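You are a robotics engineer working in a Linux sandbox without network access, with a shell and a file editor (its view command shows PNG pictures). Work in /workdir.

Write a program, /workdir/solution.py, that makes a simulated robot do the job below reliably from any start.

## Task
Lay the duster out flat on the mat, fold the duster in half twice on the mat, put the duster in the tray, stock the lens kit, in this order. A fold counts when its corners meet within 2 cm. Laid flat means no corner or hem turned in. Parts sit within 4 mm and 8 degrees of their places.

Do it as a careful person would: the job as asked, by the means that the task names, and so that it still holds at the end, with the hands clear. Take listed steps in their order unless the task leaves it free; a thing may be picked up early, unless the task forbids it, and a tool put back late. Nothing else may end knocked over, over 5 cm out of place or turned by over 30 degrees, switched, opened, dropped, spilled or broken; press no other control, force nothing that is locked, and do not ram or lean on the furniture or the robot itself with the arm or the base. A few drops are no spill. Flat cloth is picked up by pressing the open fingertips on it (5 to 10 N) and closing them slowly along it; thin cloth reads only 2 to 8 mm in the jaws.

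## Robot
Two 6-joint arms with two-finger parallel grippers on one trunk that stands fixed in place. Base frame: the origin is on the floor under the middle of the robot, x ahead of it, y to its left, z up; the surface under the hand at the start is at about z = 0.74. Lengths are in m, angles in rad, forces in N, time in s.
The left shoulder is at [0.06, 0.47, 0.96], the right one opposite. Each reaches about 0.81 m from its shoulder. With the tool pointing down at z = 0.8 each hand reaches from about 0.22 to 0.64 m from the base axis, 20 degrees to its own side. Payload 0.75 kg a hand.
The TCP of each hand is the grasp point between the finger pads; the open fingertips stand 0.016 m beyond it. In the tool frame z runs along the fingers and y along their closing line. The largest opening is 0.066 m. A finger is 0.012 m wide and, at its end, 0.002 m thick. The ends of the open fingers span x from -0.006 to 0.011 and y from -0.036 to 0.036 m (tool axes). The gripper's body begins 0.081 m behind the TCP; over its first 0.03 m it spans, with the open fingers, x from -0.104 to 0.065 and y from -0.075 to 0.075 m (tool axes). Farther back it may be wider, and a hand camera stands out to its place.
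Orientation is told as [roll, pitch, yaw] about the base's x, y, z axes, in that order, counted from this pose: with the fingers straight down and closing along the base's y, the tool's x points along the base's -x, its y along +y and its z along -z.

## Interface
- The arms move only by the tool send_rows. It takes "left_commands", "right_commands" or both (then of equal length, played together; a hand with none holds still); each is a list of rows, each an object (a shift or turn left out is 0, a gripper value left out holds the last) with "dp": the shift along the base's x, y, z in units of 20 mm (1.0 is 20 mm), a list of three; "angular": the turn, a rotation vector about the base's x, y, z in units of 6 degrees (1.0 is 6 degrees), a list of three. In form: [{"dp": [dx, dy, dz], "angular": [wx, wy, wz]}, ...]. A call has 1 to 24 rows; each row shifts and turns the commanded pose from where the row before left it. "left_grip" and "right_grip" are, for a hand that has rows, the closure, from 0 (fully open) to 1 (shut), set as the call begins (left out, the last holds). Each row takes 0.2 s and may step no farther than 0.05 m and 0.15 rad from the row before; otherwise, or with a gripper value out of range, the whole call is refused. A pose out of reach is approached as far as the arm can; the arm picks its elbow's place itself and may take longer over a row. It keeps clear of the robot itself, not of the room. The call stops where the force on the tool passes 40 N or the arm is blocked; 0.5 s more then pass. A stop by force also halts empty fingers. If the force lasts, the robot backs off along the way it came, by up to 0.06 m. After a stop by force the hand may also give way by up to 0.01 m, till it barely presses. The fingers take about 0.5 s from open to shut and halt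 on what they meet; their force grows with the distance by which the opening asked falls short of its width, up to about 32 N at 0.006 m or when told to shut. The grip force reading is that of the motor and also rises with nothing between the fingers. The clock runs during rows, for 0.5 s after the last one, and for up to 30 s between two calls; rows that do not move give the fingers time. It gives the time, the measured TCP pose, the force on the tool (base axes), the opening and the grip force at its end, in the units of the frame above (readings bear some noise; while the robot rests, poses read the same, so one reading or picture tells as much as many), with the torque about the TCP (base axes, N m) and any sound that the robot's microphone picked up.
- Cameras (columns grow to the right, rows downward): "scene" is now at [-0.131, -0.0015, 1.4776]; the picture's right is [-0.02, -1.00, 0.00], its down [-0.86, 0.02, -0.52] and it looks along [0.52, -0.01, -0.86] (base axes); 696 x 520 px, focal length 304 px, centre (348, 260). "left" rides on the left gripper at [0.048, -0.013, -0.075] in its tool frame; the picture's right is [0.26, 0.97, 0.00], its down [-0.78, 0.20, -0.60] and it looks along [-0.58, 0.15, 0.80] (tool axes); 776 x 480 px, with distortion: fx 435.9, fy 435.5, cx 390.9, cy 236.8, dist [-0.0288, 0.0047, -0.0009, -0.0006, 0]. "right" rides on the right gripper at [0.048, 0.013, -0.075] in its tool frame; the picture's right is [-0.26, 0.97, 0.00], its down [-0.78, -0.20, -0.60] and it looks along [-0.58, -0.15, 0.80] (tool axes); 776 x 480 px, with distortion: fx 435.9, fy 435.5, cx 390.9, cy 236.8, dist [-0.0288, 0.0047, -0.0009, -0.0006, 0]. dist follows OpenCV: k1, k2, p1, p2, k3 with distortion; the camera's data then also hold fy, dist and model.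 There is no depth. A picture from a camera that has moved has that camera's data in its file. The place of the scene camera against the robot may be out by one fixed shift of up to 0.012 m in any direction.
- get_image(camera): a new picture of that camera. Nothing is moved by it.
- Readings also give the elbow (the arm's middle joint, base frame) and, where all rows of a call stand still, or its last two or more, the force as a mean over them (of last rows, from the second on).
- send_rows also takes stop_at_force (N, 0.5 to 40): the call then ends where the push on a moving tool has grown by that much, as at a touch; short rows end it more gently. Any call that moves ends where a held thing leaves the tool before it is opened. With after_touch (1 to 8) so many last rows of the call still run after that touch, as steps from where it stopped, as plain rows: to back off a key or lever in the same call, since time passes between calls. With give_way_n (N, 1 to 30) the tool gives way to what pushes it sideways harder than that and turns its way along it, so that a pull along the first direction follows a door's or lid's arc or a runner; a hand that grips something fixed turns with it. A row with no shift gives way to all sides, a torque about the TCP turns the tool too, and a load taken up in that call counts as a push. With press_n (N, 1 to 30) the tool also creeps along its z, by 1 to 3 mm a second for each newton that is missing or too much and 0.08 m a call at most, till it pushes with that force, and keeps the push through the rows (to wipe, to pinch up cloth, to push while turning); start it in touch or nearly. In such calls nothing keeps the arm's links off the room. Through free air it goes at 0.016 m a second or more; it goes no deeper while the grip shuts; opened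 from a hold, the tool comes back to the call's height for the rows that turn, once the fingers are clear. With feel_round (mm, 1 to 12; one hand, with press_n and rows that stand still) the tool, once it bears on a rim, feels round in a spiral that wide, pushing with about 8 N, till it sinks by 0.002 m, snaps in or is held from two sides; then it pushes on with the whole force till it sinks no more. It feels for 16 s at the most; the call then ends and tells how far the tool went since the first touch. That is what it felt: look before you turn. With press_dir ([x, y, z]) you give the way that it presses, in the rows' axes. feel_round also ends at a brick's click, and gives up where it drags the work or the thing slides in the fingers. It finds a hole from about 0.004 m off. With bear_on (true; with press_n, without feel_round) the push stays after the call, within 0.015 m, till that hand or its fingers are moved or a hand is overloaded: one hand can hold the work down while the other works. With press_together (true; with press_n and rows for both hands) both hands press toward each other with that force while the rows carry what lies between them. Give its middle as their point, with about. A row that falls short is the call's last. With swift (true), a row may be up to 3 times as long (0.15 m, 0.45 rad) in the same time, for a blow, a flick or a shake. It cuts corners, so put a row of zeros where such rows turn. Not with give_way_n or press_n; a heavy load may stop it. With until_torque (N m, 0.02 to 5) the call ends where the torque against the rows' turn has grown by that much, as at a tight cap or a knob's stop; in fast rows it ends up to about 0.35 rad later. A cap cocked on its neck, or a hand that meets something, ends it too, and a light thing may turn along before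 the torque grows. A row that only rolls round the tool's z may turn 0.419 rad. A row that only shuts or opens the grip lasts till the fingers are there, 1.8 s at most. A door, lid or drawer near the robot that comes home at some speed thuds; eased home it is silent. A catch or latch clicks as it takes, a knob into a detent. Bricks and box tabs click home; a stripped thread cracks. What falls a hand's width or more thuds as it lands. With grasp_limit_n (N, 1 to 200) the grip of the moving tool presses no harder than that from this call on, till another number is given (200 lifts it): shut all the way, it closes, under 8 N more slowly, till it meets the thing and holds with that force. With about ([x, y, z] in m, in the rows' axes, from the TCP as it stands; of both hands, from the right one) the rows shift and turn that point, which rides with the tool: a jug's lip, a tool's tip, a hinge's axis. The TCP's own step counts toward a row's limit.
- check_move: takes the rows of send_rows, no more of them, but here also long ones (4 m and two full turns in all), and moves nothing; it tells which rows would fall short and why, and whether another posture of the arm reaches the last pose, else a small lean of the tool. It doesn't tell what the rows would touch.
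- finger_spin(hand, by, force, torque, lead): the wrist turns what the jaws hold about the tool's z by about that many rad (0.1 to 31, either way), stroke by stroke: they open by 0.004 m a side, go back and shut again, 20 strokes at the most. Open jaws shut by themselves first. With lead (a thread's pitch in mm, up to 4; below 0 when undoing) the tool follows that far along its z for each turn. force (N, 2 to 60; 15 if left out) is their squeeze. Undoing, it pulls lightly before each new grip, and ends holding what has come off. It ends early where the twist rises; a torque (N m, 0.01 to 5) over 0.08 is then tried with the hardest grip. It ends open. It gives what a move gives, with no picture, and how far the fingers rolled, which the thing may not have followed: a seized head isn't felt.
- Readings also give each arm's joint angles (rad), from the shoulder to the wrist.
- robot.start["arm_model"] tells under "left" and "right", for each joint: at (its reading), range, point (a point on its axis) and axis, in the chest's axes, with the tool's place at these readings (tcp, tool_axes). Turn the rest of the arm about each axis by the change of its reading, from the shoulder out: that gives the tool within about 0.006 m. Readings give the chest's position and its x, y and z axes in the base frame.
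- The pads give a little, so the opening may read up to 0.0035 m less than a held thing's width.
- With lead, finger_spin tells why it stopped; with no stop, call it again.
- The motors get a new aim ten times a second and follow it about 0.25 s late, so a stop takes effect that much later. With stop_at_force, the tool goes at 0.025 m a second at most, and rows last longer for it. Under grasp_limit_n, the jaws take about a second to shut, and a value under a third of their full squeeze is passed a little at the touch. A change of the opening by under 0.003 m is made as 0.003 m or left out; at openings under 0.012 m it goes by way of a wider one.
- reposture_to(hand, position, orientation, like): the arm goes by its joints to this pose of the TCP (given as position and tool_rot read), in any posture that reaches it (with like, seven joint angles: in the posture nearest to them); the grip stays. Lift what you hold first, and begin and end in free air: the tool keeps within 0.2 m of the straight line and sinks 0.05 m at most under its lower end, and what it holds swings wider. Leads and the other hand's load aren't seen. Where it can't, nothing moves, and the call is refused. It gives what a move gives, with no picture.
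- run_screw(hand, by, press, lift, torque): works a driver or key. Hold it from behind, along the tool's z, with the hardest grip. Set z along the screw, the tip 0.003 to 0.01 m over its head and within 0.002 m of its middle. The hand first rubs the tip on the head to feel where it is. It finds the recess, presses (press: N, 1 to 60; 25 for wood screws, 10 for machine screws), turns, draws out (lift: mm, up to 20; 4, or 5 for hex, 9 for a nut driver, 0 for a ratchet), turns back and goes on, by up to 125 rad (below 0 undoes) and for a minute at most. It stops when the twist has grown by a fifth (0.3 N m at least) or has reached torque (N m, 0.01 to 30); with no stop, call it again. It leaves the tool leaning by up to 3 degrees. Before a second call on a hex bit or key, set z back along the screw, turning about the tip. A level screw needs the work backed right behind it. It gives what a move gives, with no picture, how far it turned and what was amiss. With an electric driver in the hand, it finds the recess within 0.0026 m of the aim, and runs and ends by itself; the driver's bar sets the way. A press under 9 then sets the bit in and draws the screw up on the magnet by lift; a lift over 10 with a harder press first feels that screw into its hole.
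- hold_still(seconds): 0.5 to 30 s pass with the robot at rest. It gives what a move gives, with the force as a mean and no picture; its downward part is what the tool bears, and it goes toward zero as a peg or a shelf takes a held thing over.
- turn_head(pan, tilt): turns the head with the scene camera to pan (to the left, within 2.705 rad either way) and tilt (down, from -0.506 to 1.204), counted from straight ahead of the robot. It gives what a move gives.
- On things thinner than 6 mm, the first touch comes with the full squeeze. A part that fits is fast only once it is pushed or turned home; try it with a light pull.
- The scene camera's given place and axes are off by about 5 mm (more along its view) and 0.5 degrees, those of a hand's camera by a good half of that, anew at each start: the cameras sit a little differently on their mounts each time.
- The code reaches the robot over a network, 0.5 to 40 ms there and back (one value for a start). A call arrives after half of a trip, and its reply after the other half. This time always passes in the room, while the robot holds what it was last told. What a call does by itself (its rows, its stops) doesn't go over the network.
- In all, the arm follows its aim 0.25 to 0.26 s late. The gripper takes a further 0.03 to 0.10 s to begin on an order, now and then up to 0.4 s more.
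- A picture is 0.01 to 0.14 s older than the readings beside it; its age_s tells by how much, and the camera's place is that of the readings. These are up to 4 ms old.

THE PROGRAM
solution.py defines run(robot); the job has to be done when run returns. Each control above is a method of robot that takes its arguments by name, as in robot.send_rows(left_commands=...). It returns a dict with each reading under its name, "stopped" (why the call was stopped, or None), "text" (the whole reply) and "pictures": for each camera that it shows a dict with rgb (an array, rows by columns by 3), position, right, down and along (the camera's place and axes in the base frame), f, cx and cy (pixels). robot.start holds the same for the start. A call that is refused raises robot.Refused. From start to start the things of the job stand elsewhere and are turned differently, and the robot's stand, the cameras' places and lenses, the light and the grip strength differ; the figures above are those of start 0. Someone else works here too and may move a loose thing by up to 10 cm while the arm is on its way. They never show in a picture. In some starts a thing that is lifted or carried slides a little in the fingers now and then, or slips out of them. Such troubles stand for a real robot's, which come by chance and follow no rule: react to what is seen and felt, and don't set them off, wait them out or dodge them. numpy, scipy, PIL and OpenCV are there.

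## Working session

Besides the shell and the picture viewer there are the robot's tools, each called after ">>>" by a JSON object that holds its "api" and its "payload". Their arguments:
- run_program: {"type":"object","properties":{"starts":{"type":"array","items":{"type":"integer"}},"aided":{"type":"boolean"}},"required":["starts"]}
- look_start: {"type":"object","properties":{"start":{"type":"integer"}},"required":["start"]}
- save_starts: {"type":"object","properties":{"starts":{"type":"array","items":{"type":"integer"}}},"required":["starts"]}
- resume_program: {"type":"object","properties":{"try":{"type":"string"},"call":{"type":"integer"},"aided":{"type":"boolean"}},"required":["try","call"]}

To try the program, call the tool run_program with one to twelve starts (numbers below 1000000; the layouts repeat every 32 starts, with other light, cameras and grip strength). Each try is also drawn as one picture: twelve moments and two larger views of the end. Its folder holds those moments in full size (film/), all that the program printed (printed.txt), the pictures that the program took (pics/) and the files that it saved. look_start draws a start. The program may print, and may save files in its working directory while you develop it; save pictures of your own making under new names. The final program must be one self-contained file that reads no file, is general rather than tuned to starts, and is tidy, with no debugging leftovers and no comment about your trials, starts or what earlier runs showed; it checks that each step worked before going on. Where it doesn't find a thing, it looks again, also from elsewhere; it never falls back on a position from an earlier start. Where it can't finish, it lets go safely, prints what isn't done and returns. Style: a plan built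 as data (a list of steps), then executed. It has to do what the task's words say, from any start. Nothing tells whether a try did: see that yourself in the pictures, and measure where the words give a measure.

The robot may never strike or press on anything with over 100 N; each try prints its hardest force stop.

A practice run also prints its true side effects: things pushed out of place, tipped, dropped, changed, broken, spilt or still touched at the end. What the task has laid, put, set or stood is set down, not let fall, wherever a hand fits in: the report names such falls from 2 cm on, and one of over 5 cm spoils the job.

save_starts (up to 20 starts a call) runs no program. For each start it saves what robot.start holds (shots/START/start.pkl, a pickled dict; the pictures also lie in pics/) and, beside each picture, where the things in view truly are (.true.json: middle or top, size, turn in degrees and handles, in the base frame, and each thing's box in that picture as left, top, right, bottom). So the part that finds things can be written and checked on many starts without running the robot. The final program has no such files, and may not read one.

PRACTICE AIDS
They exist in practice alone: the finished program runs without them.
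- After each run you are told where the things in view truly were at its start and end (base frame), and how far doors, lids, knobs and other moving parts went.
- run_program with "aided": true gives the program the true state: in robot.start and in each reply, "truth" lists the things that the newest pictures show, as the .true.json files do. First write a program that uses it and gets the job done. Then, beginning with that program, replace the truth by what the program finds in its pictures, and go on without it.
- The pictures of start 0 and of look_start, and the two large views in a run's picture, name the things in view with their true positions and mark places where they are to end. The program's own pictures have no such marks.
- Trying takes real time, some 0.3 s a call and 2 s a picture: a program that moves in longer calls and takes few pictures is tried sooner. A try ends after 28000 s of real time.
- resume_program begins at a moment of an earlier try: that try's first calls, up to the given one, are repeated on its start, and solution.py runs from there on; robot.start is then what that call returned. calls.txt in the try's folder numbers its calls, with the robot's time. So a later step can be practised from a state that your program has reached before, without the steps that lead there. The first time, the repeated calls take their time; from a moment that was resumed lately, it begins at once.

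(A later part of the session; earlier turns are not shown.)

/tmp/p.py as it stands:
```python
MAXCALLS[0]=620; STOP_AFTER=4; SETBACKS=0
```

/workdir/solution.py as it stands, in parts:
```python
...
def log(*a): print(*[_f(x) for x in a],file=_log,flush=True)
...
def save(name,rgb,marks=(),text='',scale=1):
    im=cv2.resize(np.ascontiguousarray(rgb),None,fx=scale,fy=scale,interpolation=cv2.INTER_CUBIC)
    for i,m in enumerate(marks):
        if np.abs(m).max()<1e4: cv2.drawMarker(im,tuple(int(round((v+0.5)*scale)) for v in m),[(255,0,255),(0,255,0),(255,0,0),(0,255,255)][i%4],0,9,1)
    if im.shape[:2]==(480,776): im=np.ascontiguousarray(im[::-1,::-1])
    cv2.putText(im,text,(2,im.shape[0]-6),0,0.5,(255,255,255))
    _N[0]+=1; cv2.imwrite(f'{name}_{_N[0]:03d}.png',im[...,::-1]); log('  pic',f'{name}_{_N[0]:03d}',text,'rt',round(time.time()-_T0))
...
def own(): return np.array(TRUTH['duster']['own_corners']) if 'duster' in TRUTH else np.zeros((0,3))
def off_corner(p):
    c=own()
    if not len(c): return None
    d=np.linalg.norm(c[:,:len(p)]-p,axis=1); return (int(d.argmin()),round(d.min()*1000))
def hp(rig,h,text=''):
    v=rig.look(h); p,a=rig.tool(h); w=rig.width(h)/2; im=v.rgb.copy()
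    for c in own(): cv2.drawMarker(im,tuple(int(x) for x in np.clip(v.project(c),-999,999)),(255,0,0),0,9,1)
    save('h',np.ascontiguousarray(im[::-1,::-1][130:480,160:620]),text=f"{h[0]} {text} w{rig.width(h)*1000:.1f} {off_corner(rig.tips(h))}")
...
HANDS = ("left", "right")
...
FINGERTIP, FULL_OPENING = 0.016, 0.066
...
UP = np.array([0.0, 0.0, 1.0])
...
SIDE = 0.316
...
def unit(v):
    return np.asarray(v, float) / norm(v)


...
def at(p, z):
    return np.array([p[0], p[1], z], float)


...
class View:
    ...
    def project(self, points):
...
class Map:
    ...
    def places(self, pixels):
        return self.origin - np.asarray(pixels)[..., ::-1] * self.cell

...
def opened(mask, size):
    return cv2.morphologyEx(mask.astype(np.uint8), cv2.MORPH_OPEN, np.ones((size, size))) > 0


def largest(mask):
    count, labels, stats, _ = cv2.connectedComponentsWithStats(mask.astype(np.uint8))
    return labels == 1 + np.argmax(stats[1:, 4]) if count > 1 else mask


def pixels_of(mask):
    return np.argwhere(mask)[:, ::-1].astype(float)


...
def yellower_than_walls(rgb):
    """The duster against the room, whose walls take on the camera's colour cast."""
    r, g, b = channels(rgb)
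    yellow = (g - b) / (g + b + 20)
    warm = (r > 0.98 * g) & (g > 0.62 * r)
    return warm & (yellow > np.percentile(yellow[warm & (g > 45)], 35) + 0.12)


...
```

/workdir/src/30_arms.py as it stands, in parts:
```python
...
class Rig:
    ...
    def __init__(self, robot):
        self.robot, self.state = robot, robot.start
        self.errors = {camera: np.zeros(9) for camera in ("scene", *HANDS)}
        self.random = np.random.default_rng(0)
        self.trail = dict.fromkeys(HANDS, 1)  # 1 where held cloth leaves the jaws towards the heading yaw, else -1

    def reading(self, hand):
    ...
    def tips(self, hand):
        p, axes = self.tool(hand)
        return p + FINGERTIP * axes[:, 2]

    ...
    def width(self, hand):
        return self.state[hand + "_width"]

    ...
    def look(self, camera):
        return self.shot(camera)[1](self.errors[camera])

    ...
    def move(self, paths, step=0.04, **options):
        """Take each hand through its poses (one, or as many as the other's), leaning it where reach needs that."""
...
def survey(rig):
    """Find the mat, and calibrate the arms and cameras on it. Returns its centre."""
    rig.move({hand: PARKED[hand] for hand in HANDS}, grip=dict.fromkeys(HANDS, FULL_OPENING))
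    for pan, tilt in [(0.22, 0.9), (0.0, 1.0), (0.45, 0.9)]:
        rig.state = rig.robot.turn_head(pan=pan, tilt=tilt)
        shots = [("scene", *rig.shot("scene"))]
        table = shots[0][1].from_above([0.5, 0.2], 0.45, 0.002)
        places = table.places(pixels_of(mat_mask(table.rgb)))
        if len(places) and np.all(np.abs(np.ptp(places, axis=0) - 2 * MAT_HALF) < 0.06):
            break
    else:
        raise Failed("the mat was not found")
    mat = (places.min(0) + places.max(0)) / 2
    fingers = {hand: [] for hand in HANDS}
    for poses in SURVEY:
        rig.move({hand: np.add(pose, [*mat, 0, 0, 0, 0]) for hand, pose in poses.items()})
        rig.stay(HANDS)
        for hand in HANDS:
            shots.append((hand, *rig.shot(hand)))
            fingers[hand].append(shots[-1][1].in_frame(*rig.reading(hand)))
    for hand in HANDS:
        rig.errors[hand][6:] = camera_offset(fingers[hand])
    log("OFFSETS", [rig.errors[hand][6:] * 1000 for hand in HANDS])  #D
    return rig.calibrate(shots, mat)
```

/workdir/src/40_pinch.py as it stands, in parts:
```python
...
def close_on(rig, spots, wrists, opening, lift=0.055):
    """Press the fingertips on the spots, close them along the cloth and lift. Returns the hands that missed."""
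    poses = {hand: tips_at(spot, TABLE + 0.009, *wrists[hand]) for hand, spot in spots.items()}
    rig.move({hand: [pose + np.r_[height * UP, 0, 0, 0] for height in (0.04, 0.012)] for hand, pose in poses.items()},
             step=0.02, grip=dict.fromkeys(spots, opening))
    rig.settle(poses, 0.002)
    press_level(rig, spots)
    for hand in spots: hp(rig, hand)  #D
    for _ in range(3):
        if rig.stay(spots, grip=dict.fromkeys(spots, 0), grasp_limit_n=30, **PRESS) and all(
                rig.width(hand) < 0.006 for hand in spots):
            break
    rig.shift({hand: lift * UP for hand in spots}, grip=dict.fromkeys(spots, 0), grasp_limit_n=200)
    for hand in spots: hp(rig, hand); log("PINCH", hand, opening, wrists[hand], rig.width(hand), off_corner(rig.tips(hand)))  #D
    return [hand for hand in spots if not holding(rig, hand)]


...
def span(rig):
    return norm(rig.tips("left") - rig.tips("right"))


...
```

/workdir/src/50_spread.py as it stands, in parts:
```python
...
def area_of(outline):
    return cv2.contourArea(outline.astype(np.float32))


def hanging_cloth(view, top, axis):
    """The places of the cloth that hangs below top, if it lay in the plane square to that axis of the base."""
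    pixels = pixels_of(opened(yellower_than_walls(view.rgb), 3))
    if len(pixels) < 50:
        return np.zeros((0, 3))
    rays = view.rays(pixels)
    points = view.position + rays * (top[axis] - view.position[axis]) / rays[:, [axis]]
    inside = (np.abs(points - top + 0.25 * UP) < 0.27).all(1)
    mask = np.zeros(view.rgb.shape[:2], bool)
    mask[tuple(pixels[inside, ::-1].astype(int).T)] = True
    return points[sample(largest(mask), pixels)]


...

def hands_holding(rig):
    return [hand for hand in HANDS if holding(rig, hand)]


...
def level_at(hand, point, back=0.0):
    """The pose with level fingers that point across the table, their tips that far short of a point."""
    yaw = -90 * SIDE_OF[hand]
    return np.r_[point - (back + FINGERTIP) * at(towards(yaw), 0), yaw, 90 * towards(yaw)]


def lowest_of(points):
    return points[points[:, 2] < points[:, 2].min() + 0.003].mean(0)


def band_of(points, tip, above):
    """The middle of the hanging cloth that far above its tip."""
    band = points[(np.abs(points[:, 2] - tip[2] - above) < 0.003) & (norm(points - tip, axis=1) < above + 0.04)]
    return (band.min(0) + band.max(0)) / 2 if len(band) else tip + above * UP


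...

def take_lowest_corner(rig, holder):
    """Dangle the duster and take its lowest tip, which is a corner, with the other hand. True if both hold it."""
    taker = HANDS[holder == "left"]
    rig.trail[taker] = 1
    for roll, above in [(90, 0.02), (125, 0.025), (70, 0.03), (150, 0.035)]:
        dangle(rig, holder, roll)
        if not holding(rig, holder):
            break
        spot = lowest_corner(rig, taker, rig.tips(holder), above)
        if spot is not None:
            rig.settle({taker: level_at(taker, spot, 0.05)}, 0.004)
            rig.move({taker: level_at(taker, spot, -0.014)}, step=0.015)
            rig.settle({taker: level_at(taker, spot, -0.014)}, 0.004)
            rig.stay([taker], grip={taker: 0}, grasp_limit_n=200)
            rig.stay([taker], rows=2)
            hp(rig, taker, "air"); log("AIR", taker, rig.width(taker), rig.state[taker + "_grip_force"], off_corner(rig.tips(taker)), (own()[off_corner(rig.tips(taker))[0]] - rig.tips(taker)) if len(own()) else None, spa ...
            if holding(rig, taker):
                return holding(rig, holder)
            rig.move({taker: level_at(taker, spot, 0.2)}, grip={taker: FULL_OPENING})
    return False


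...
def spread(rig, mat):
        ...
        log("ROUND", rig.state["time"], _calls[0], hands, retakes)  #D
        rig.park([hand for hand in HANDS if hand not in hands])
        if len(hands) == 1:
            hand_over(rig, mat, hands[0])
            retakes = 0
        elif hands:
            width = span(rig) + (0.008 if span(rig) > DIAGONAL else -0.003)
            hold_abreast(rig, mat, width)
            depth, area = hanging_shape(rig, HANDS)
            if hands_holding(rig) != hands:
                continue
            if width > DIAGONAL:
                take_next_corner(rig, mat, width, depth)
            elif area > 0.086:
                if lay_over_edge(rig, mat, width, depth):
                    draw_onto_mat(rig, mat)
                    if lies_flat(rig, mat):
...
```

View /workdir/pics/a.png

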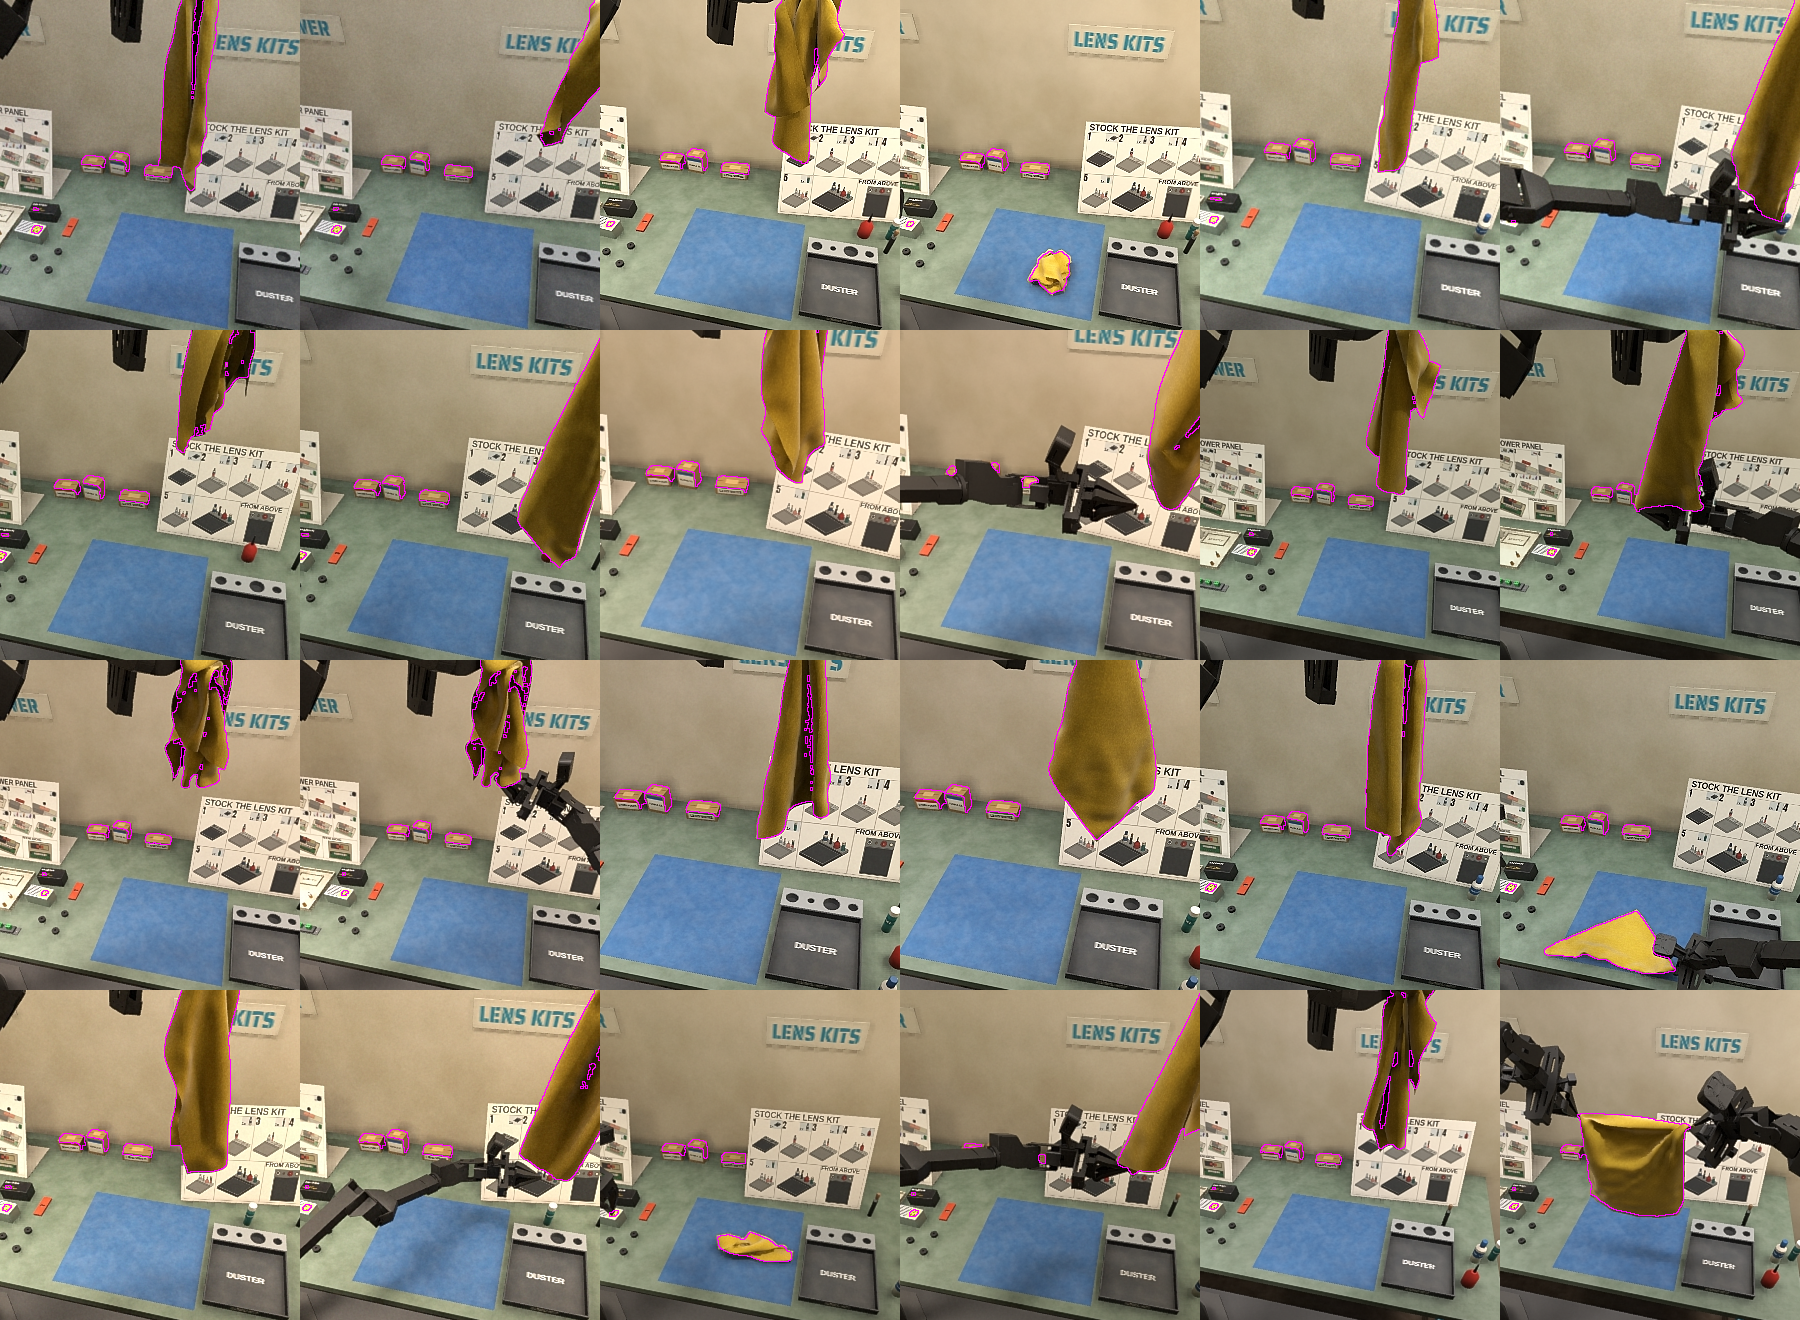

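```bash
cd /workdir; python3 - <<'E'
def sub(f,a,b):
    s=open(f).read(); assert s.count(a)==1,(f,a,s.count(a)); open(f,'w').write(s.replace(a,b))
def between(f,a,b,new):
    s=open(f).read(); i=s.index(a); j=s.index(b,i); open(f,'w').write(s[:i]+new+s[j:])
f='src/50_spread.py'
between(f,'def hanging_cloth(','def hands_holding(','''def hanging_cloth(rig, camera, top):
    """A view, and the pixels in it of the cloth that hangs below top."""
    view = rig.look(camera)
    mask = yellower_than_walls(view.rgb)
    if camera == "scene":
        mask &= ~(yellower_than_walls(rig.backdrop) & (cv2.absdiff(view.rgb, rig.backdrop).max(2) < 30))
        frame = view.project([top + [0, y, z] for y, z in [(-0.27, 0.02), (0.27, 0.02), (0.27, -0.52), (-0.27, -0.52)]])
        mask &= cv2.fillConvexPoly(np.zeros(mask.shape), frame.round().astype(np.int32), 1) > 0
    return view, pixels_of(largest(opened(mask, 3)))


def upright(view, pixels, point, axis):
    """The places of pixels in the upright plane through a point that is square to the base's x (0) or y (1)."""
    rays = view.rays(pixels)
    return view.position + rays * (point[axis] - view.position[axis]) / rays[:, [axis]]


def hanging_shape(rig):
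    """How far the duster hangs below the hands, and the area that it spans."""
    top = (rig.tips("left") + rig.tips("right")) / 2
    view, pixels = hanging_cloth(rig, "scene", top)
    if len(pixels) < 50:
        return SIDE, 0.0
    points = upright(view, pixels, top, 0)
    area = area_of(cv2.convexHull(points[:, 1:].astype(np.float32)))
    save("s", view.rgb[0:360, 170:530], [view.project(c) - [170, 0] for c in own()], f"D={top[2] - points[:, 2].min():.3f} A={area:.3f} {[off_corner(rig.tips(h)) for h in HANDS]}"); log("HANG", top, own() - top, span(rig), [(rig.width(h), rig.state[h + "_grip_force"]) for h in HANDS])  #D
    return np.clip(top[2] - points[:, 2].min(), 0.15, 0.33), area


''')
between(f,'def band_of(','def take_lowest_corner(','''def lean_of(points, tip, above):
    """How far the middle of the hanging cloth lies beside its tip, that far above it."""
    band = points[(np.abs(points[:, 2] - tip[2] - above) < 0.003) & (norm(points - tip, axis=1) < above + 0.04)]
    return np.clip((band.min(0) + band.max(0)) / 2 - tip, -0.012, 0.012) * [1, 1, 0] if len(band) else np.zeros(3)


def lowest_corner(rig, hand, top, above):
    """Where to take the cloth that hangs from top, that far above its lowest tip; None if it is not seen."""
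    scene, frontal = hanging_cloth(rig, "scene", top)
    if len(frontal) < 100:
        return None
    tip, sights = lowest_of(upright(scene, frontal, top, 0)), []
    save("s", scene.rgb[0:360, 170:530], [scene.project(c) - [170, 0] for c in [tip, *own()[np.argsort(own()[:, 2])[:1]]]], f"D={top[2] - tip[2]:.3f} {[off_corner(top)]}")  #D
    for back, lower, aside in [(0.15, 0.05, 0.0), (0.09, 0.02, 0.03), (0.09, 0.02, -0.03)]:
        rig.move({hand: level_at(hand, at(tip + [aside, 0, 0], max(tip[2] - lower, 0.92)), back)}, grip={hand: FULL_OPENING})
        view, pixels = hanging_cloth(rig, hand, top)
        if len(pixels) < 200:
            save("a", view.rgb, text="none")  #D
            return None
        tip = lowest_of(upright(view, pixels, tip, 1))
        save("a", view.rgb, [view.project(tip), view.project(own()[own()[:, 2].argmin()])] if len(own()) else [], f"{hand[0]} {off_corner(tip)}")  #D
        sights.append((view.position, unit(tip - view.position)))
        tip[1] = lowest_of(upright(scene, frontal, tip, 0))[1]
    (one, from_one), (two, from_two) = sights[1:]
    ranges, gap = np.linalg.lstsq(np.c_[from_one, -from_two], two - one, rcond=None)[:2]
    crossing = two + ranges[1] * from_two
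    log("TIP", "scene", (own()[own()[:, 2].argmin()] - tip) * 1000, "hand", (own()[own()[:, 2].argmin()] - crossing) * 1000, np.sqrt(gap.sum()) * 1000, norm(frontal - scene.project(crossing), axis=1).min())  #D
    if gap.sum() < 0.005 ** 2 and norm(frontal - scene.project(crossing), axis=1).min() < 5 and norm(crossing - tip) < 0.07:
        tip = crossing
    sideways = upright(view, pixels, tip, 1)
    tip = lowest_of(sideways)
    return tip + above * UP + lean_of(sideways, tip, above) + lean_of(upright(scene, frontal, tip, 0), tip, above)


''')
sub(f,'hanging_shape(rig, HANDS)','hanging_shape(rig)')
sub('src/30_arms.py','''        self.random = np.random.default_rng(0)
''','''        self.random = np.random.default_rng(0)
        self.backdrop = None
''')
sub('src/30_arms.py','''    mat = (places.min(0) + places.max(0)) / 2
''','''    mat, rig.backdrop = (places.min(0) + places.max(0)) / 2, shots[0][1].rgb
''')
s=open('src/40_pinch.py').read()
s=s.replace("    for hand in spots: hp(rig, hand)  #D\n","").replace("for hand in spots: hp(rig, hand); log(\"PINCH\"","for hand in spots: log(\"PINCH\"")
open('src/40_pinch.py','w').write(s)
E
cat dev/cal.py; echo "MAXCALLS[0]=560; STOP_AFTER=4; SETBACKS=0" > /tmp/p.py; ./build.sh /tmp/p.py; python3 -m pyflakes solution.py 2>/dev/null | grep -v redefin | head
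```

```text
import sys,pickle
mat,E=pickle.load(open(f'/workdir/runs/{sys.argv[1].replace("_","_start")}/cal.pkl','rb'))
print(f"""def resumed(robot):
    rig=Rig(robot); mat=np.array({mat.tolist()}); rig.errors={{k:np.array(v) for k,v in {({k:v.tolist() for k,v in E.items()})}.items()}}
    pickle.dump((mat,rig.errors),open('cal.pkl','wb')); return rig,mat
""")

built
```

>>> {"api": "run_program", "payload": {"starts": [0,1,2,3,4,5,6,8,12,13,14,30], "aided": true}}

```text
start 0: the program ran to its end; ended at 777 s after 559 calls; force stops 0; side effects: none; picture: runs/070_start0/film.png
truly, at the start (base frame, m): duster middle [0.465, 0.035, 0.756], its own corners [[0.46, 0.122, 0.741], [0.512, 0.048, 0.754], [0.449, -0.105, 0.743], [0.418, 0.025, 0.745]], 19% lying open; mat top [0.463, 0.089, 0.741], turned -90.0 degrees; tray top [0.403, -0.236, 0.744], turned -90.0 degrees; lens spray bottle middle [0.498, -0.416, 0.788], turned -163.0 degrees; lens brush middle [0.546, -0.381, 0.79], turned -57.0 degrees; air blower middle [0.737, -0.421, 0.79], turned 53.0 degrees; swab tube middle [0.309, -0.417, 0.78], turned 154.0 degrees; tray middle [0.435, -0.236, 0.752], turned -90.0 degrees
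truly, at the end (base frame, m): duster middle [0.36, 0.045, 0.745], its own corners [[0.481, 0.192, 0.741], [0.283, 0.201, 0.745], [0.285, -0.102, 0.765], [0.494, -0.103, 0.741]], 78% lying open; mat top [0.463, 0.089, 0.741], turned -90.0 degrees; tray top [0.403, -0.236, 0.744], turned -90.0 degrees; lens spray bottle middle [0.498, -0.416, 0.788], turned -163.0 degrees; lens brush middle [0.546, -0.381, 0.79], turned -57.0 degrees; air blower middle [0.737, -0.421, 0.79], turned 53.0 degrees; swab tube middle [0.309, -0.417, 0.78], turned 154.0 degrees; tray middle [0.435, -0.236, 0.752], turned -90.0 degrees; thumb nut middle [0.423, 0.434, 0.747], turned -90.0 degrees; clamp bar middle [0.538, 0.439, 0.744], turned 0.0 degrees; thumb nut middle [0.348, 0.434, 0.747], turned -90.0 degrees; thumb nut middle [0.383, 0.499, 0.747], turned -90.0 degrees; supply module middle [0.473, 0.544, 0.761], turned -95.0 degrees; backup battery middle [0.573, 0.544, 0.761], turned -86.0 degrees; leaflet middle [0.808, -0.137, 0.873], turned -86.0 degrees; screw terminal middle [0.323, 0.584, 0.756], turned -90.0 degrees
EXC

start 1: the program ran to its end; ended at 792 s after 559 calls; force stops 0; side effects: lens cloth is still touched; picture: runs/070_start1/film.png
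truly, at the start (base frame, m): duster middle [0.448, 0.166, 0.763], its own corners [[0.369, 0.222, 0.741], [0.459, 0.182, 0.742], [0.532, 0.06, 0.741], [0.54, 0.192, 0.742]], 20% lying open; mat top [0.463, 0.189, 0.741], turned -90.0 degrees; tray top [0.403, -0.136, 0.744], turned -90.0 degrees; lens spray bottle middle [0.439, -0.324, 0.788], turned 95.0 degrees; lens brush middle [0.584, -0.278, 0.79], turned -62.0 degrees; air blower middle [0.647, -0.208, 0.79], turned 89.0 degrees; swab tube middle [0.651, -0.292, 0.78], turned 47.0 degrees; tray middle [0.435, -0.136, 0.752], turned -90.0 degrees
truly, at the end (base frame, m): duster middle [0.325, 0.216, 0.752], its own corners [[0.461, 0.211, 0.742], [0.231, 0.404, 0.76], [0.464, 0.23, 0.741], [0.274, 0.002, 0.786]], 43% lying open; mat top [0.463, 0.189, 0.741], turned -90.0 degrees; lens spray bottle middle [0.439, -0.324, 0.788], turned 95.0 degrees; lens brush middle [0.584, -0.278, 0.79], turned -62.0 degrees; air blower middle [0.647, -0.208, 0.79], turned 89.0 degrees; swab tube middle [0.651, -0.292, 0.78], turned 47.0 degrees; tray middle [0.435, -0.136, 0.752], turned -90.0 degrees; thumb nut middle [0.423, 0.534, 0.747], turned -90.0 degrees; thumb nut middle [0.348, 0.534, 0.747], turned -90.0 degrees; clamp bar middle [0.538, 0.539, 0.744], turned 0.0 degrees; thumb nut middle [0.383, 0.599, 0.747], turned -90.0 degrees; supply module middle [0.473, 0.644, 0.761], turned -95.0 degrees; backup battery middle [0.573, 0.644, 0.761], turned -86.0 degrees; lens wipe carton middle [0.883, 0.299, 0.757], turned -87.0 degrees
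EXC

start 2: the program ran to its end; ended at 352 s after 247 calls; force stops 0; side effects: lens cloth is still touched; picture: runs/070_start2/film.png
truly, at the start (base frame, m): duster middle [0.551, 0.108, 0.761], its own corners [[0.515, 0.182, 0.741], [0.577, 0.123, 0.75], [0.607, -0.019, 0.741], [0.642, 0.106, 0.741]], 22% lying open; mat top [0.513, 0.089, 0.741], turned -90.0 degrees; tray top [0.453, -0.236, 0.744], turned -90.0 degrees; lens spray bottle middle [0.444, -0.391, 0.788], turned 132.0 degrees; lens brush middle [0.662, -0.441, 0.79], turned -110.0 degrees; air blower middle [0.713, -0.398, 0.79], turned -99.0 degrees; swab tube middle [0.37, -0.423, 0.78], turned 1.0 degrees; tray middle [0.485, -0.236, 0.752], turned -90.0 degrees
truly, at the end (base frame, m): duster middle [0.257, -0.314, 0.978], its own corners [[0.223, -0.349, 1.064], [0.311, -0.355, 0.846], [0.232, -0.343, 1.095], [0.324, -0.365, 0.848]], 8% lying open; mat top [0.513, 0.089, 0.741], turned -90.0 degrees; tray top [0.453, -0.236, 0.744], turned -90.0 degrees; lens spray bottle middle [0.444, -0.391, 0.788], turned 132.0 degrees; lens brush middle [0.662, -0.441, 0.79], turned -110.0 degrees; air blower middle [0.713, -0.398, 0.79], turned -99.0 degrees; swab tube middle [0.37, -0.423, 0.78], turned 1.0 degrees; thumb nut middle [0.398, 0.434, 0.747], turned -90.0 degrees; screw terminal middle [0.373, 0.584, 0.756], turned -90.0 degrees; screw terminal middle [0.373, 0.616, 0.756], turned -90.0 degrees; thumb nut middle [0.433, 0.499, 0.747], turned -90.0 degrees; thumb nut middle [0.473, 0.434, 0.747], turned -90.0 degrees; supply module middle [0.523, 0.544, 0.761], turned -95.0 degrees; tray middle [0.485, -0.236, 0.752], turned -90.0 degrees
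the duster is not in sight
not done: lay the duster out flat
not done: fold the duster once
not done: fold the duster again
not done: put the duster in the tray
not done: stock the lens spray bottle
not done: stock the lens brush
not done: stock the air blower
not done: stock the swab tube

start 3: the program ran to its end; ended at 790 s after 559 calls; force stops 0; side effects: lens cloth is still touched; picture: runs/070_start3/film.png
truly, at the start (base frame, m): duster middle [0.411, 0.043, 0.76], its own corners [[0.383, 0.104, 0.741], [0.418, 0.064, 0.759], [0.461, -0.078, 0.742], [0.361, 0.016, 0.746]], 20% lying open; mat top [0.463, 0.089, 0.741], turned -90.0 degrees; tray top [0.403, -0.236, 0.744], turned -90.0 degrees; lens spray bottle middle [0.622, -0.447, 0.788], turned 27.0 degrees; lens brush middle [0.629, -0.357, 0.79], turned -71.0 degrees; air blower middle [0.317, -0.422, 0.79], turned -60.0 degrees; swab tube middle [0.501, -0.386, 0.78], turned 1.0 degrees; tray middle [0.435, -0.236, 0.752], turned -90.0 degrees
truly, at the end (base frame, m): duster middle [0.303, 0.147, 0.752], its own corners [[0.445, 0.187, 0.741], [0.295, -0.04, 0.758], [0.347, 0.036, 0.764], [0.307, 0.316, 0.741]], 41% lying open; mat top [0.463, 0.089, 0.741], turned -90.0 degrees; lens spray bottle middle [0.622, -0.447, 0.788], turned 27.0 degrees; lens brush middle [0.629, -0.357, 0.79], turned -71.0 degrees; air blower middle [0.317, -0.422, 0.79], turned -60.0 degrees; swab tube middle [0.501, -0.386, 0.78], turned 1.0 degrees; thumb nut middle [0.423, 0.434, 0.747], turned -90.0 degrees; thumb nut middle [0.348, 0.434, 0.747], turned -90.0 degrees; clamp bar middle [0.538, 0.439, 0.744], turned 0.0 degrees; tray middle [0.435, -0.236, 0.752],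 turned -90.0 degrees; thumb nut middle [0.383, 0.499, 0.747], turned -90.0 degrees; supply module middle [0.473, 0.544, 0.761], turned -95.0 degrees; backup battery middle [0.573, 0.544, 0.761], turned -86.0 degrees; screw terminal middle [0.323, 0.584, 0.756], turned -90.0 degrees; screw terminal middle [0.323, 0.616, 0.756], turned -90.0 degrees
EXC

start 4: the program ran to its end; ended at 784 s after 559 calls; force stops 0; side effects: lens cloth is still touched; picture: runs/070_start4/film.png
truly, at the start (base frame, m): duster middle [0.477, 0.146, 0.76], its own corners [[0.47, 0.228, 0.741], [0.515, 0.163, 0.741], [0.456, 0.003, 0.743], [0.536, 0.152, 0.742]], 21% lying open; mat top [0.463, 0.189, 0.741], turned -90.0 degrees; tray top [0.403, -0.136, 0.744], turned -90.0 degrees; lens spray bottle middle [0.651, -0.227, 0.788], turned -163.0 degrees; lens brush middle [0.651, -0.314, 0.79], turned -60.0 degrees; air blower middle [0.402, -0.309, 0.79], turned -78.0 degrees; swab tube middle [0.541, -0.339, 0.78], turned -107.0 degrees; tray middle [0.435, -0.136, 0.752], turned -90.0 degrees
truly, at the end (base frame, m): duster middle [0.401, -0.069, 1.251], its own corners [[0.393, -0.036, 1.056], [0.396, -0.017, 1.216], [0.383, -0.057, 1.409], [0.38, -0.106, 1.143]], 9% lying open; mat top [0.463, 0.189, 0.741], turned -90.0 degrees; tray top [0.403, -0.136, 0.744], turned -90.0 degrees; lens spray bottle middle [0.651, -0.227, 0.788], turned -163.0 degrees; lens brush middle [0.651, -0.314, 0.79], turned -60.0 degrees; air blower middle [0.402, -0.309, 0.79], turned -78.0 degrees; swab tube middle [0.541, -0.339, 0.78], turned -107.0 degrees; tray middle [0.435, -0.136, 0.752], turned -90.0 degrees
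EXC

start 5: the program ran to its end; ended at 811 s after 559 calls; force stops 0; side effects: none; picture: runs/070_start5/film.png
truly, at the start (base frame, m): duster middle [0.408, 0.177, 0.761], its own corners [[0.355, 0.236, 0.741], [0.423, 0.199, 0.752], [0.508, 0.087, 0.741], [0.47, 0.186, 0.748]], 18% lying open; mat top [0.463, 0.189, 0.741], turned -90.0 degrees; tray top [0.403, -0.136, 0.744], turned -90.0 degrees; lens spray bottle middle [0.314, -0.331, 0.788], turned -83.0 degrees; lens brush middle [0.646, -0.291, 0.79], turned -87.0 degrees; air blower middle [0.58, -0.361, 0.79], turned -106.0 degrees; swab tube middle [0.619, -0.131, 0.78], turned -168.0 degrees; tray middle [0.435, -0.136, 0.752], turned -90.0 degrees
truly, at the end (base frame, m): duster middle [0.371, 0.146, 0.746], its own corners [[0.529, 0.286, 0.746], [0.25, 0.286, 0.755], [0.262, 0.006, 0.746], [0.5, -0.002, 0.752]], 78% lying open; mat top [0.463, 0.189, 0.741], turned -90.0 degrees; tray top [0.403, -0.136, 0.744], turned -90.0 degrees; lens spray bottle middle [0.314, -0.331, 0.788], turned -83.0 degrees; lens brush middle [0.646, -0.291, 0.79], turned -87.0 degrees; air blower middle [0.58, -0.361, 0.79], turned -106.0 degrees; swab tube middle [0.619, -0.131, 0.78], turned -168.0 degrees; thumb nut middle [0.348, 0.534, 0.747], turned -90.0 degrees; thumb nut middle [0.423, 0.534, 0.747], turned -90.0 degrees; thumb nut middle [0.383, 0.599, 0.747], turned -90.0 degrees; screw terminal middle [0.323, 0.684, 0.756], turned -90.0 degrees; screw terminal middle [0.323, 0.716, 0.756], turned -90.0 degrees; supply module middle [0.473, 0.644, 0.761], turned -95.0 degrees; tray middle [0.435, -0.136, 0.752], turned -90.0 degrees; clamp bar middle [0.538, 0.539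, 0.744], turned 0.0 degrees
EXC

start 6: the program ran to its end; ended at 800 s after 559 calls; force stops 0; side effects: lens cloth is still touched; picture: runs/070_start6/film.png
truly, at the start (base frame, m): duster middle [0.441, 0.149, 0.764], its own corners [[0.418, 0.224, 0.741], [0.467, 0.159, 0.741], [0.434, 0.009, 0.742], [0.503, 0.154, 0.741]], 20% lying open; tray top [0.403, -0.136, 0.744], turned -90.0 degrees; lens spray bottle middle [0.379, -0.305, 0.788], turned -79.0 degrees; lens brush middle [0.687, -0.238, 0.79], turned -116.0 degrees; air blower middle [0.324, -0.383, 0.79], turned -56.0 degrees; swab tube middle [0.498, -0.342, 0.78], turned 172.0 degrees; tray middle [0.435, -0.136, 0.752], turned -90.0 degrees; leaflet middle [0.794, 0.01, 0.873], turned -88.0 degrees; thumb nut middle [0.423, 0.534, 0.747], turned -90.0 degrees; thumb nut middle [0.348, 0.534, 0.747], turned -90.0 degrees
truly, at the end (base frame, m): duster middle [0.386, 0.061, 1.231], its own corners [[0.384, 0.079, 1.124], [0.386, 0.068, 1.386], [0.333, 0.114, 1.195], [0.409, 0.028, 1.043]], 14% lying open; mat top [0.463, 0.189, 0.741], turned -90.0 degrees; tray top [0.403, -0.135, 0.744], turned -90.0 degrees; lens spray bottle middle [0.379, -0.305, 0.788], turned -79.0 degrees; lens brush middle [0.687, -0.238, 0.79], turned -116.0 degrees; air blower middle [0.324, -0.383, 0.79], turned -56.0 degrees; swab tube middle [0.498, -0.342, 0.78], turned 172.0 degrees; tray middle [0.435, -0.135, 0.752], turned -90.0 degrees
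EXC

start 8: the program ran to its end; ended at 789 s after 559 calls; force stops 0; side effects: lens cloth is still touched; picture: runs/070_start8/film.png
truly, at the start (base frame, m): duster middle [0.472, 0.224, 0.763], its own corners [[0.415, 0.292, 0.741], [0.484, 0.229, 0.746], [0.571, 0.125, 0.741], [0.444, 0.181, 0.741]], 19% lying open; mat top [0.513, 0.239, 0.741], turned -90.0 degrees; tray top [0.453, -0.086, 0.744], turned -90.0 degrees; lens spray bottle middle [0.515, -0.265, 0.788], turned -111.0 degrees; lens brush middle [0.654, -0.163, 0.79], turned -59.0 degrees; air blower middle [0.416, -0.238, 0.79], turned 22.0 degrees; swab tube middle [0.534, -0.32, 0.78], turned -174.0 degrees; tray middle [0.485, -0.086, 0.752], turned -90.0 degrees
truly, at the end (base frame, m): duster middle [0.345, 0.193, 0.743], its own corners [[0.358, 0.348, 0.743], [0.497, 0.314, 0.744], [0.432, 0.023, 0.741], [0.329, 0.059, 0.743]], 60% lying open; mat top [0.513, 0.239, 0.741], turned -90.0 degrees; tray top [0.453, -0.086, 0.744], turned -90.0 degrees; lens spray bottle middle [0.515, -0.265, 0.788], turned -111.0 degrees; lens brush middle [0.654, -0.163, 0.79], turned -59.0 degrees; air blower middle [0.416, -0.238, 0.79], turned 22.0 degrees; swab tube middle [0.534, -0.32, 0.78], turned -174.0 degrees; thumb nut middle [0.473, 0.584, 0.747], turned -90.0 degrees; thumb nut middle [0.398, 0.584, 0.747], turned -90.0 degrees; clamp bar middle [0.588, 0.589, 0.744], turned 0.0 degrees; thumb nut middle [0.433, 0.649, 0.747], turned -90.0 degrees; supply module middle [0.523, 0.694, 0.761], turned -95.0 degrees; tray middle [0.485, -0.086, 0.752], turned -90.0 degrees; backup battery middle [0.623, 0.694, 0.761], turned -86.0 degrees
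EXC

start 12: the program ran to its end; ended at 788 s after 559 calls; force stops 0; side effects: lens cloth is still touched; picture: runs/070_start12/film.png
truly, at the start (base frame, m): duster middle [0.391, 0.083, 0.762], its own corners [[0.373, 0.175, 0.741], [0.422, 0.103, 0.742], [0.36, -0.069, 0.741], [0.452, 0.092, 0.741]], 22% lying open; mat top [0.463, 0.139, 0.741], turned -90.0 degrees; tray top [0.403, -0.186, 0.744], turned -90.0 degrees; lens spray bottle middle [0.618, -0.238, 0.788], turned -127.0 degrees; lens brush middle [0.716, -0.339, 0.79], turned -85.0 degrees; air blower middle [0.48, -0.356, 0.79], turned 139.0 degrees; swab tube middle [0.376, -0.4, 0.78], turned -12.0 degrees; tray middle [0.435, -0.186, 0.752], turned -90.0 degrees
truly, at the end (base frame, m): duster middle [0.317, 0.203, 0.755], its own corners [[0.467, 0.209, 0.789], [0.276, -0.013, 0.784], [0.433, 0.236, 0.742], [0.259, 0.408, 0.753]], 49% lying open; mat top [0.463, 0.139, 0.741], turned -90.0 degrees; tray top [0.333, -0.231, 0.744], turned -69.0 degrees; lens spray bottle middle [0.623, -0.241, 0.788], turned -129.0 degrees; lens brush middle [0.716, -0.339, 0.79], turned -85.0 degrees; air blower middle [0.48, -0.356, 0.79], turned 139.0 degrees; swab tube middle [0.376, -0.4, 0.78], turned -12.0 degrees; tray middle [0.363, -0.22, 0.752], turned -69.0 degrees; thumb nut middle [0.423, 0.484, 0.747], turned -90.0 degrees; thumb nut middle [0.348, 0.484, 0.747], turned -90.0 degrees; clamp bar middle [0.538, 0.489, 0.744], turned 0.0 degrees; thumb nut middle [0.383, 0.549, 0.747], turned -90.0 degrees; supply module middle [0.473, 0.594, 0.761], turned -95.0 degrees; backup battery middle [0.573, 0.594, 0.761], turned -86.0 degrees; leaflet middle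 [0.778, -0.079, 0.873], turned -95.0 degrees; lens wipe carton middle [0.883, 0.249, 0.757], turned -87.0 degrees
EXC

start 13: the program ran to its end; ended at 809 s after 559 calls; force stops 0; side effects: lens cloth is still touched; picture: runs/070_start13/film.png
truly, at the start (base frame, m): duster middle [0.402, 0.168, 0.76], its own corners [[0.36, 0.245, 0.741], [0.426, 0.196, 0.742], [0.459, 0.042, 0.741], [0.376, 0.138, 0.764]], 18% lying open; mat top [0.463, 0.189, 0.741], turned -90.0 degrees; tray top [0.403, -0.136, 0.744], turned -90.0 degrees; lens spray bottle middle [0.365, -0.346, 0.788], turned -77.0 degrees; lens brush middle [0.664, -0.28, 0.79], turned -52.0 degrees; air blower middle [0.678, -0.135, 0.79], turned 143.0 degrees; swab tube middle [0.306, -0.293, 0.78], turned 82.0 degrees; tray middle [0.435, -0.136, 0.752], turned -90.0 degrees
truly, at the end (base frame, m): duster middle [0.318, 0.159, 0.748], its own corners [[0.258, 0.007, 0.741], [0.296, 0.283, 0.766], [0.475, 0.296, 0.741], [0.385, 0.03, 0.751]], 59% lying open; mat top [0.463, 0.189, 0.741], turned -90.0 degrees; tray top [0.403, -0.136, 0.744], turned -90.0 degrees; lens spray bottle middle [0.365, -0.346, 0.788], turned -77.0 degrees; lens brush middle [0.664, -0.28, 0.79], turned -52.0 degrees; air blower middle [0.678, -0.135, 0.79], turned 143.0 degrees; swab tube middle [0.306, -0.293, 0.78], turned 82.0 degrees; tray middle [0.435, -0.136, 0.752], turned -90.0 degrees; thumb nut middle [0.348, 0.534, 0.747], turned -90.0 degrees; thumb nut middle [0.423, 0.534, 0.747], turned -90.0 degrees; thumb nut middle [0.383, 0.599, 0.747], turned -90.0 degrees; screw terminal middle [0.323, 0.684, 0.756], turned -90.0 degrees; screw terminal middle [0.323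, 0.716, 0.756], turned -90.0 degrees; supply module middle [0.473, 0.644, 0.761], turned -95.0 degrees; clamp bar middle [0.538, 0.539, 0.744], turned 0.0 degrees
EXC

start 14: the program ran to its end; ended at 774 s after 559 calls; force stops 0; side effects: none; picture: runs/070_start14/film.png
truly, at the start (base frame, m): duster middle [0.509, 0.165, 0.761], its own corners [[0.508, 0.244, 0.741], [0.549, 0.175, 0.741], [0.508, 0.023, 0.741], [0.456, 0.162, 0.742]], 20% lying open; mat top [0.463, 0.189, 0.741], turned -90.0 degrees; tray top [0.403, -0.136, 0.744], turned -90.0 degrees; lens spray bottle middle [0.441, -0.347, 0.788], turned 104.0 degrees; lens brush middle [0.614, -0.277, 0.79], turned -124.0 degrees; air blower middle [0.531, -0.345, 0.79], turned -158.0 degrees; swab tube middle [0.404, -0.297, 0.78], turned -96.0 degrees; tray middle [0.435, -0.136, 0.752], turned -90.0 degrees
truly, at the end (base frame, m): duster middle [0.356, 0.174, 0.745], its own corners [[0.28, 0.329, 0.757], [0.268, 0.028, 0.742], [0.492, 0.014, 0.747], [0.483, 0.307, 0.764]], 75% lying open; mat top [0.463, 0.189, 0.741], turned -90.0 degrees; tray top [0.397, -0.147, 0.744], turned -90.0 degrees; lens spray bottle middle [0.441, -0.347, 0.788], turned 104.0 degrees; lens brush middle [0.614, -0.277, 0.79], turned -124.0 degrees; air blower middle [0.531, -0.345, 0.79], turned -158.0 degrees; swab tube middle [0.404, -0.297, 0.78], turned -96.0 degrees; thumb nut middle [0.348, 0.534, 0.747], turned -90.0 degrees; thumb nut middle [0.423, 0.534, 0.747], turned -90.0 degrees; thumb nut middle [0.383, 0.599, 0.747], turned -90.0 degrees; screw terminal middle [0.323, 0.684, 0.756], turned -90.0 degrees; screw terminal middle [0.323, 0.716, 0.756], turned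 -90.0 degrees; supply module middle [0.473, 0.644, 0.761], turned -95.0 degrees; tray middle [0.429, -0.147, 0.752], turned -90.0 degrees; clamp bar middle [0.538, 0.539, 0.744], turned 0.0 degrees
EXC

start 30: the program ran to its end; ended at 797 s after 559 calls; force stops 0; side effects: lens cloth is still touched; picture: runs/070_start30/film.png
truly, at the start (base frame, m): duster middle [0.494, 0.23, 0.762], its own corners [[0.465, 0.326, 0.741], [0.517, 0.25, 0.758], [0.569, 0.114, 0.741], [0.407, 0.165, 0.746]], 24% lying open; mat top [0.463, 0.289, 0.741], turned -90.0 degrees; tray top [0.403, -0.036, 0.744], turned -90.0 degrees; lens spray bottle middle [0.296, -0.193, 0.788], turned 57.0 degrees; lens brush middle [0.572, -0.243, 0.79], turned -87.0 degrees; air blower middle [0.407, -0.235, 0.79], turned -28.0 degrees; swab tube middle [0.505, -0.21, 0.78], turned -75.0 degrees; tray middle [0.435, -0.036, 0.752], turned -90.0 degrees
truly, at the end (base frame, m): duster middle [0.329, 0.26, 0.735], its own corners [[0.183, 0.124, 0.688], [0.236, 0.408, 0.679], [0.44, 0.406, 0.741], [0.45, 0.112, 0.742]], 73% lying open; mat top [0.463, 0.289, 0.741], turned -90.0 degrees; tray top [0.403, -0.036, 0.744], turned -90.0 degrees; lens spray bottle middle [0.296, -0.193, 0.788], turned 57.0 degrees; lens brush middle [0.572, -0.243, 0.79], turned -87.0 degrees; air blower middle [0.407, -0.235, 0.79], turned -28.0 degrees; swab tube middle [0.505, -0.21, 0.78], turned -75.0 degrees; tray middle [0.435, -0.036, 0.752], turned -90.0 degrees; thumb nut middle [0.423, 0.634, 0.747], turned -90.0 degrees; clamp bar middle [0.538, 0.639, 0.744], turned 0.0 degrees; thumb nut middle [0.348, 0.634, 0.747], turned -90.0 degrees; leaflet middle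 [0.774, -0.044, 0.873], turned -88.0 degrees; lens wipe carton middle [0.883, 0.399, 0.757], turned -87.0 degrees
EXC
```

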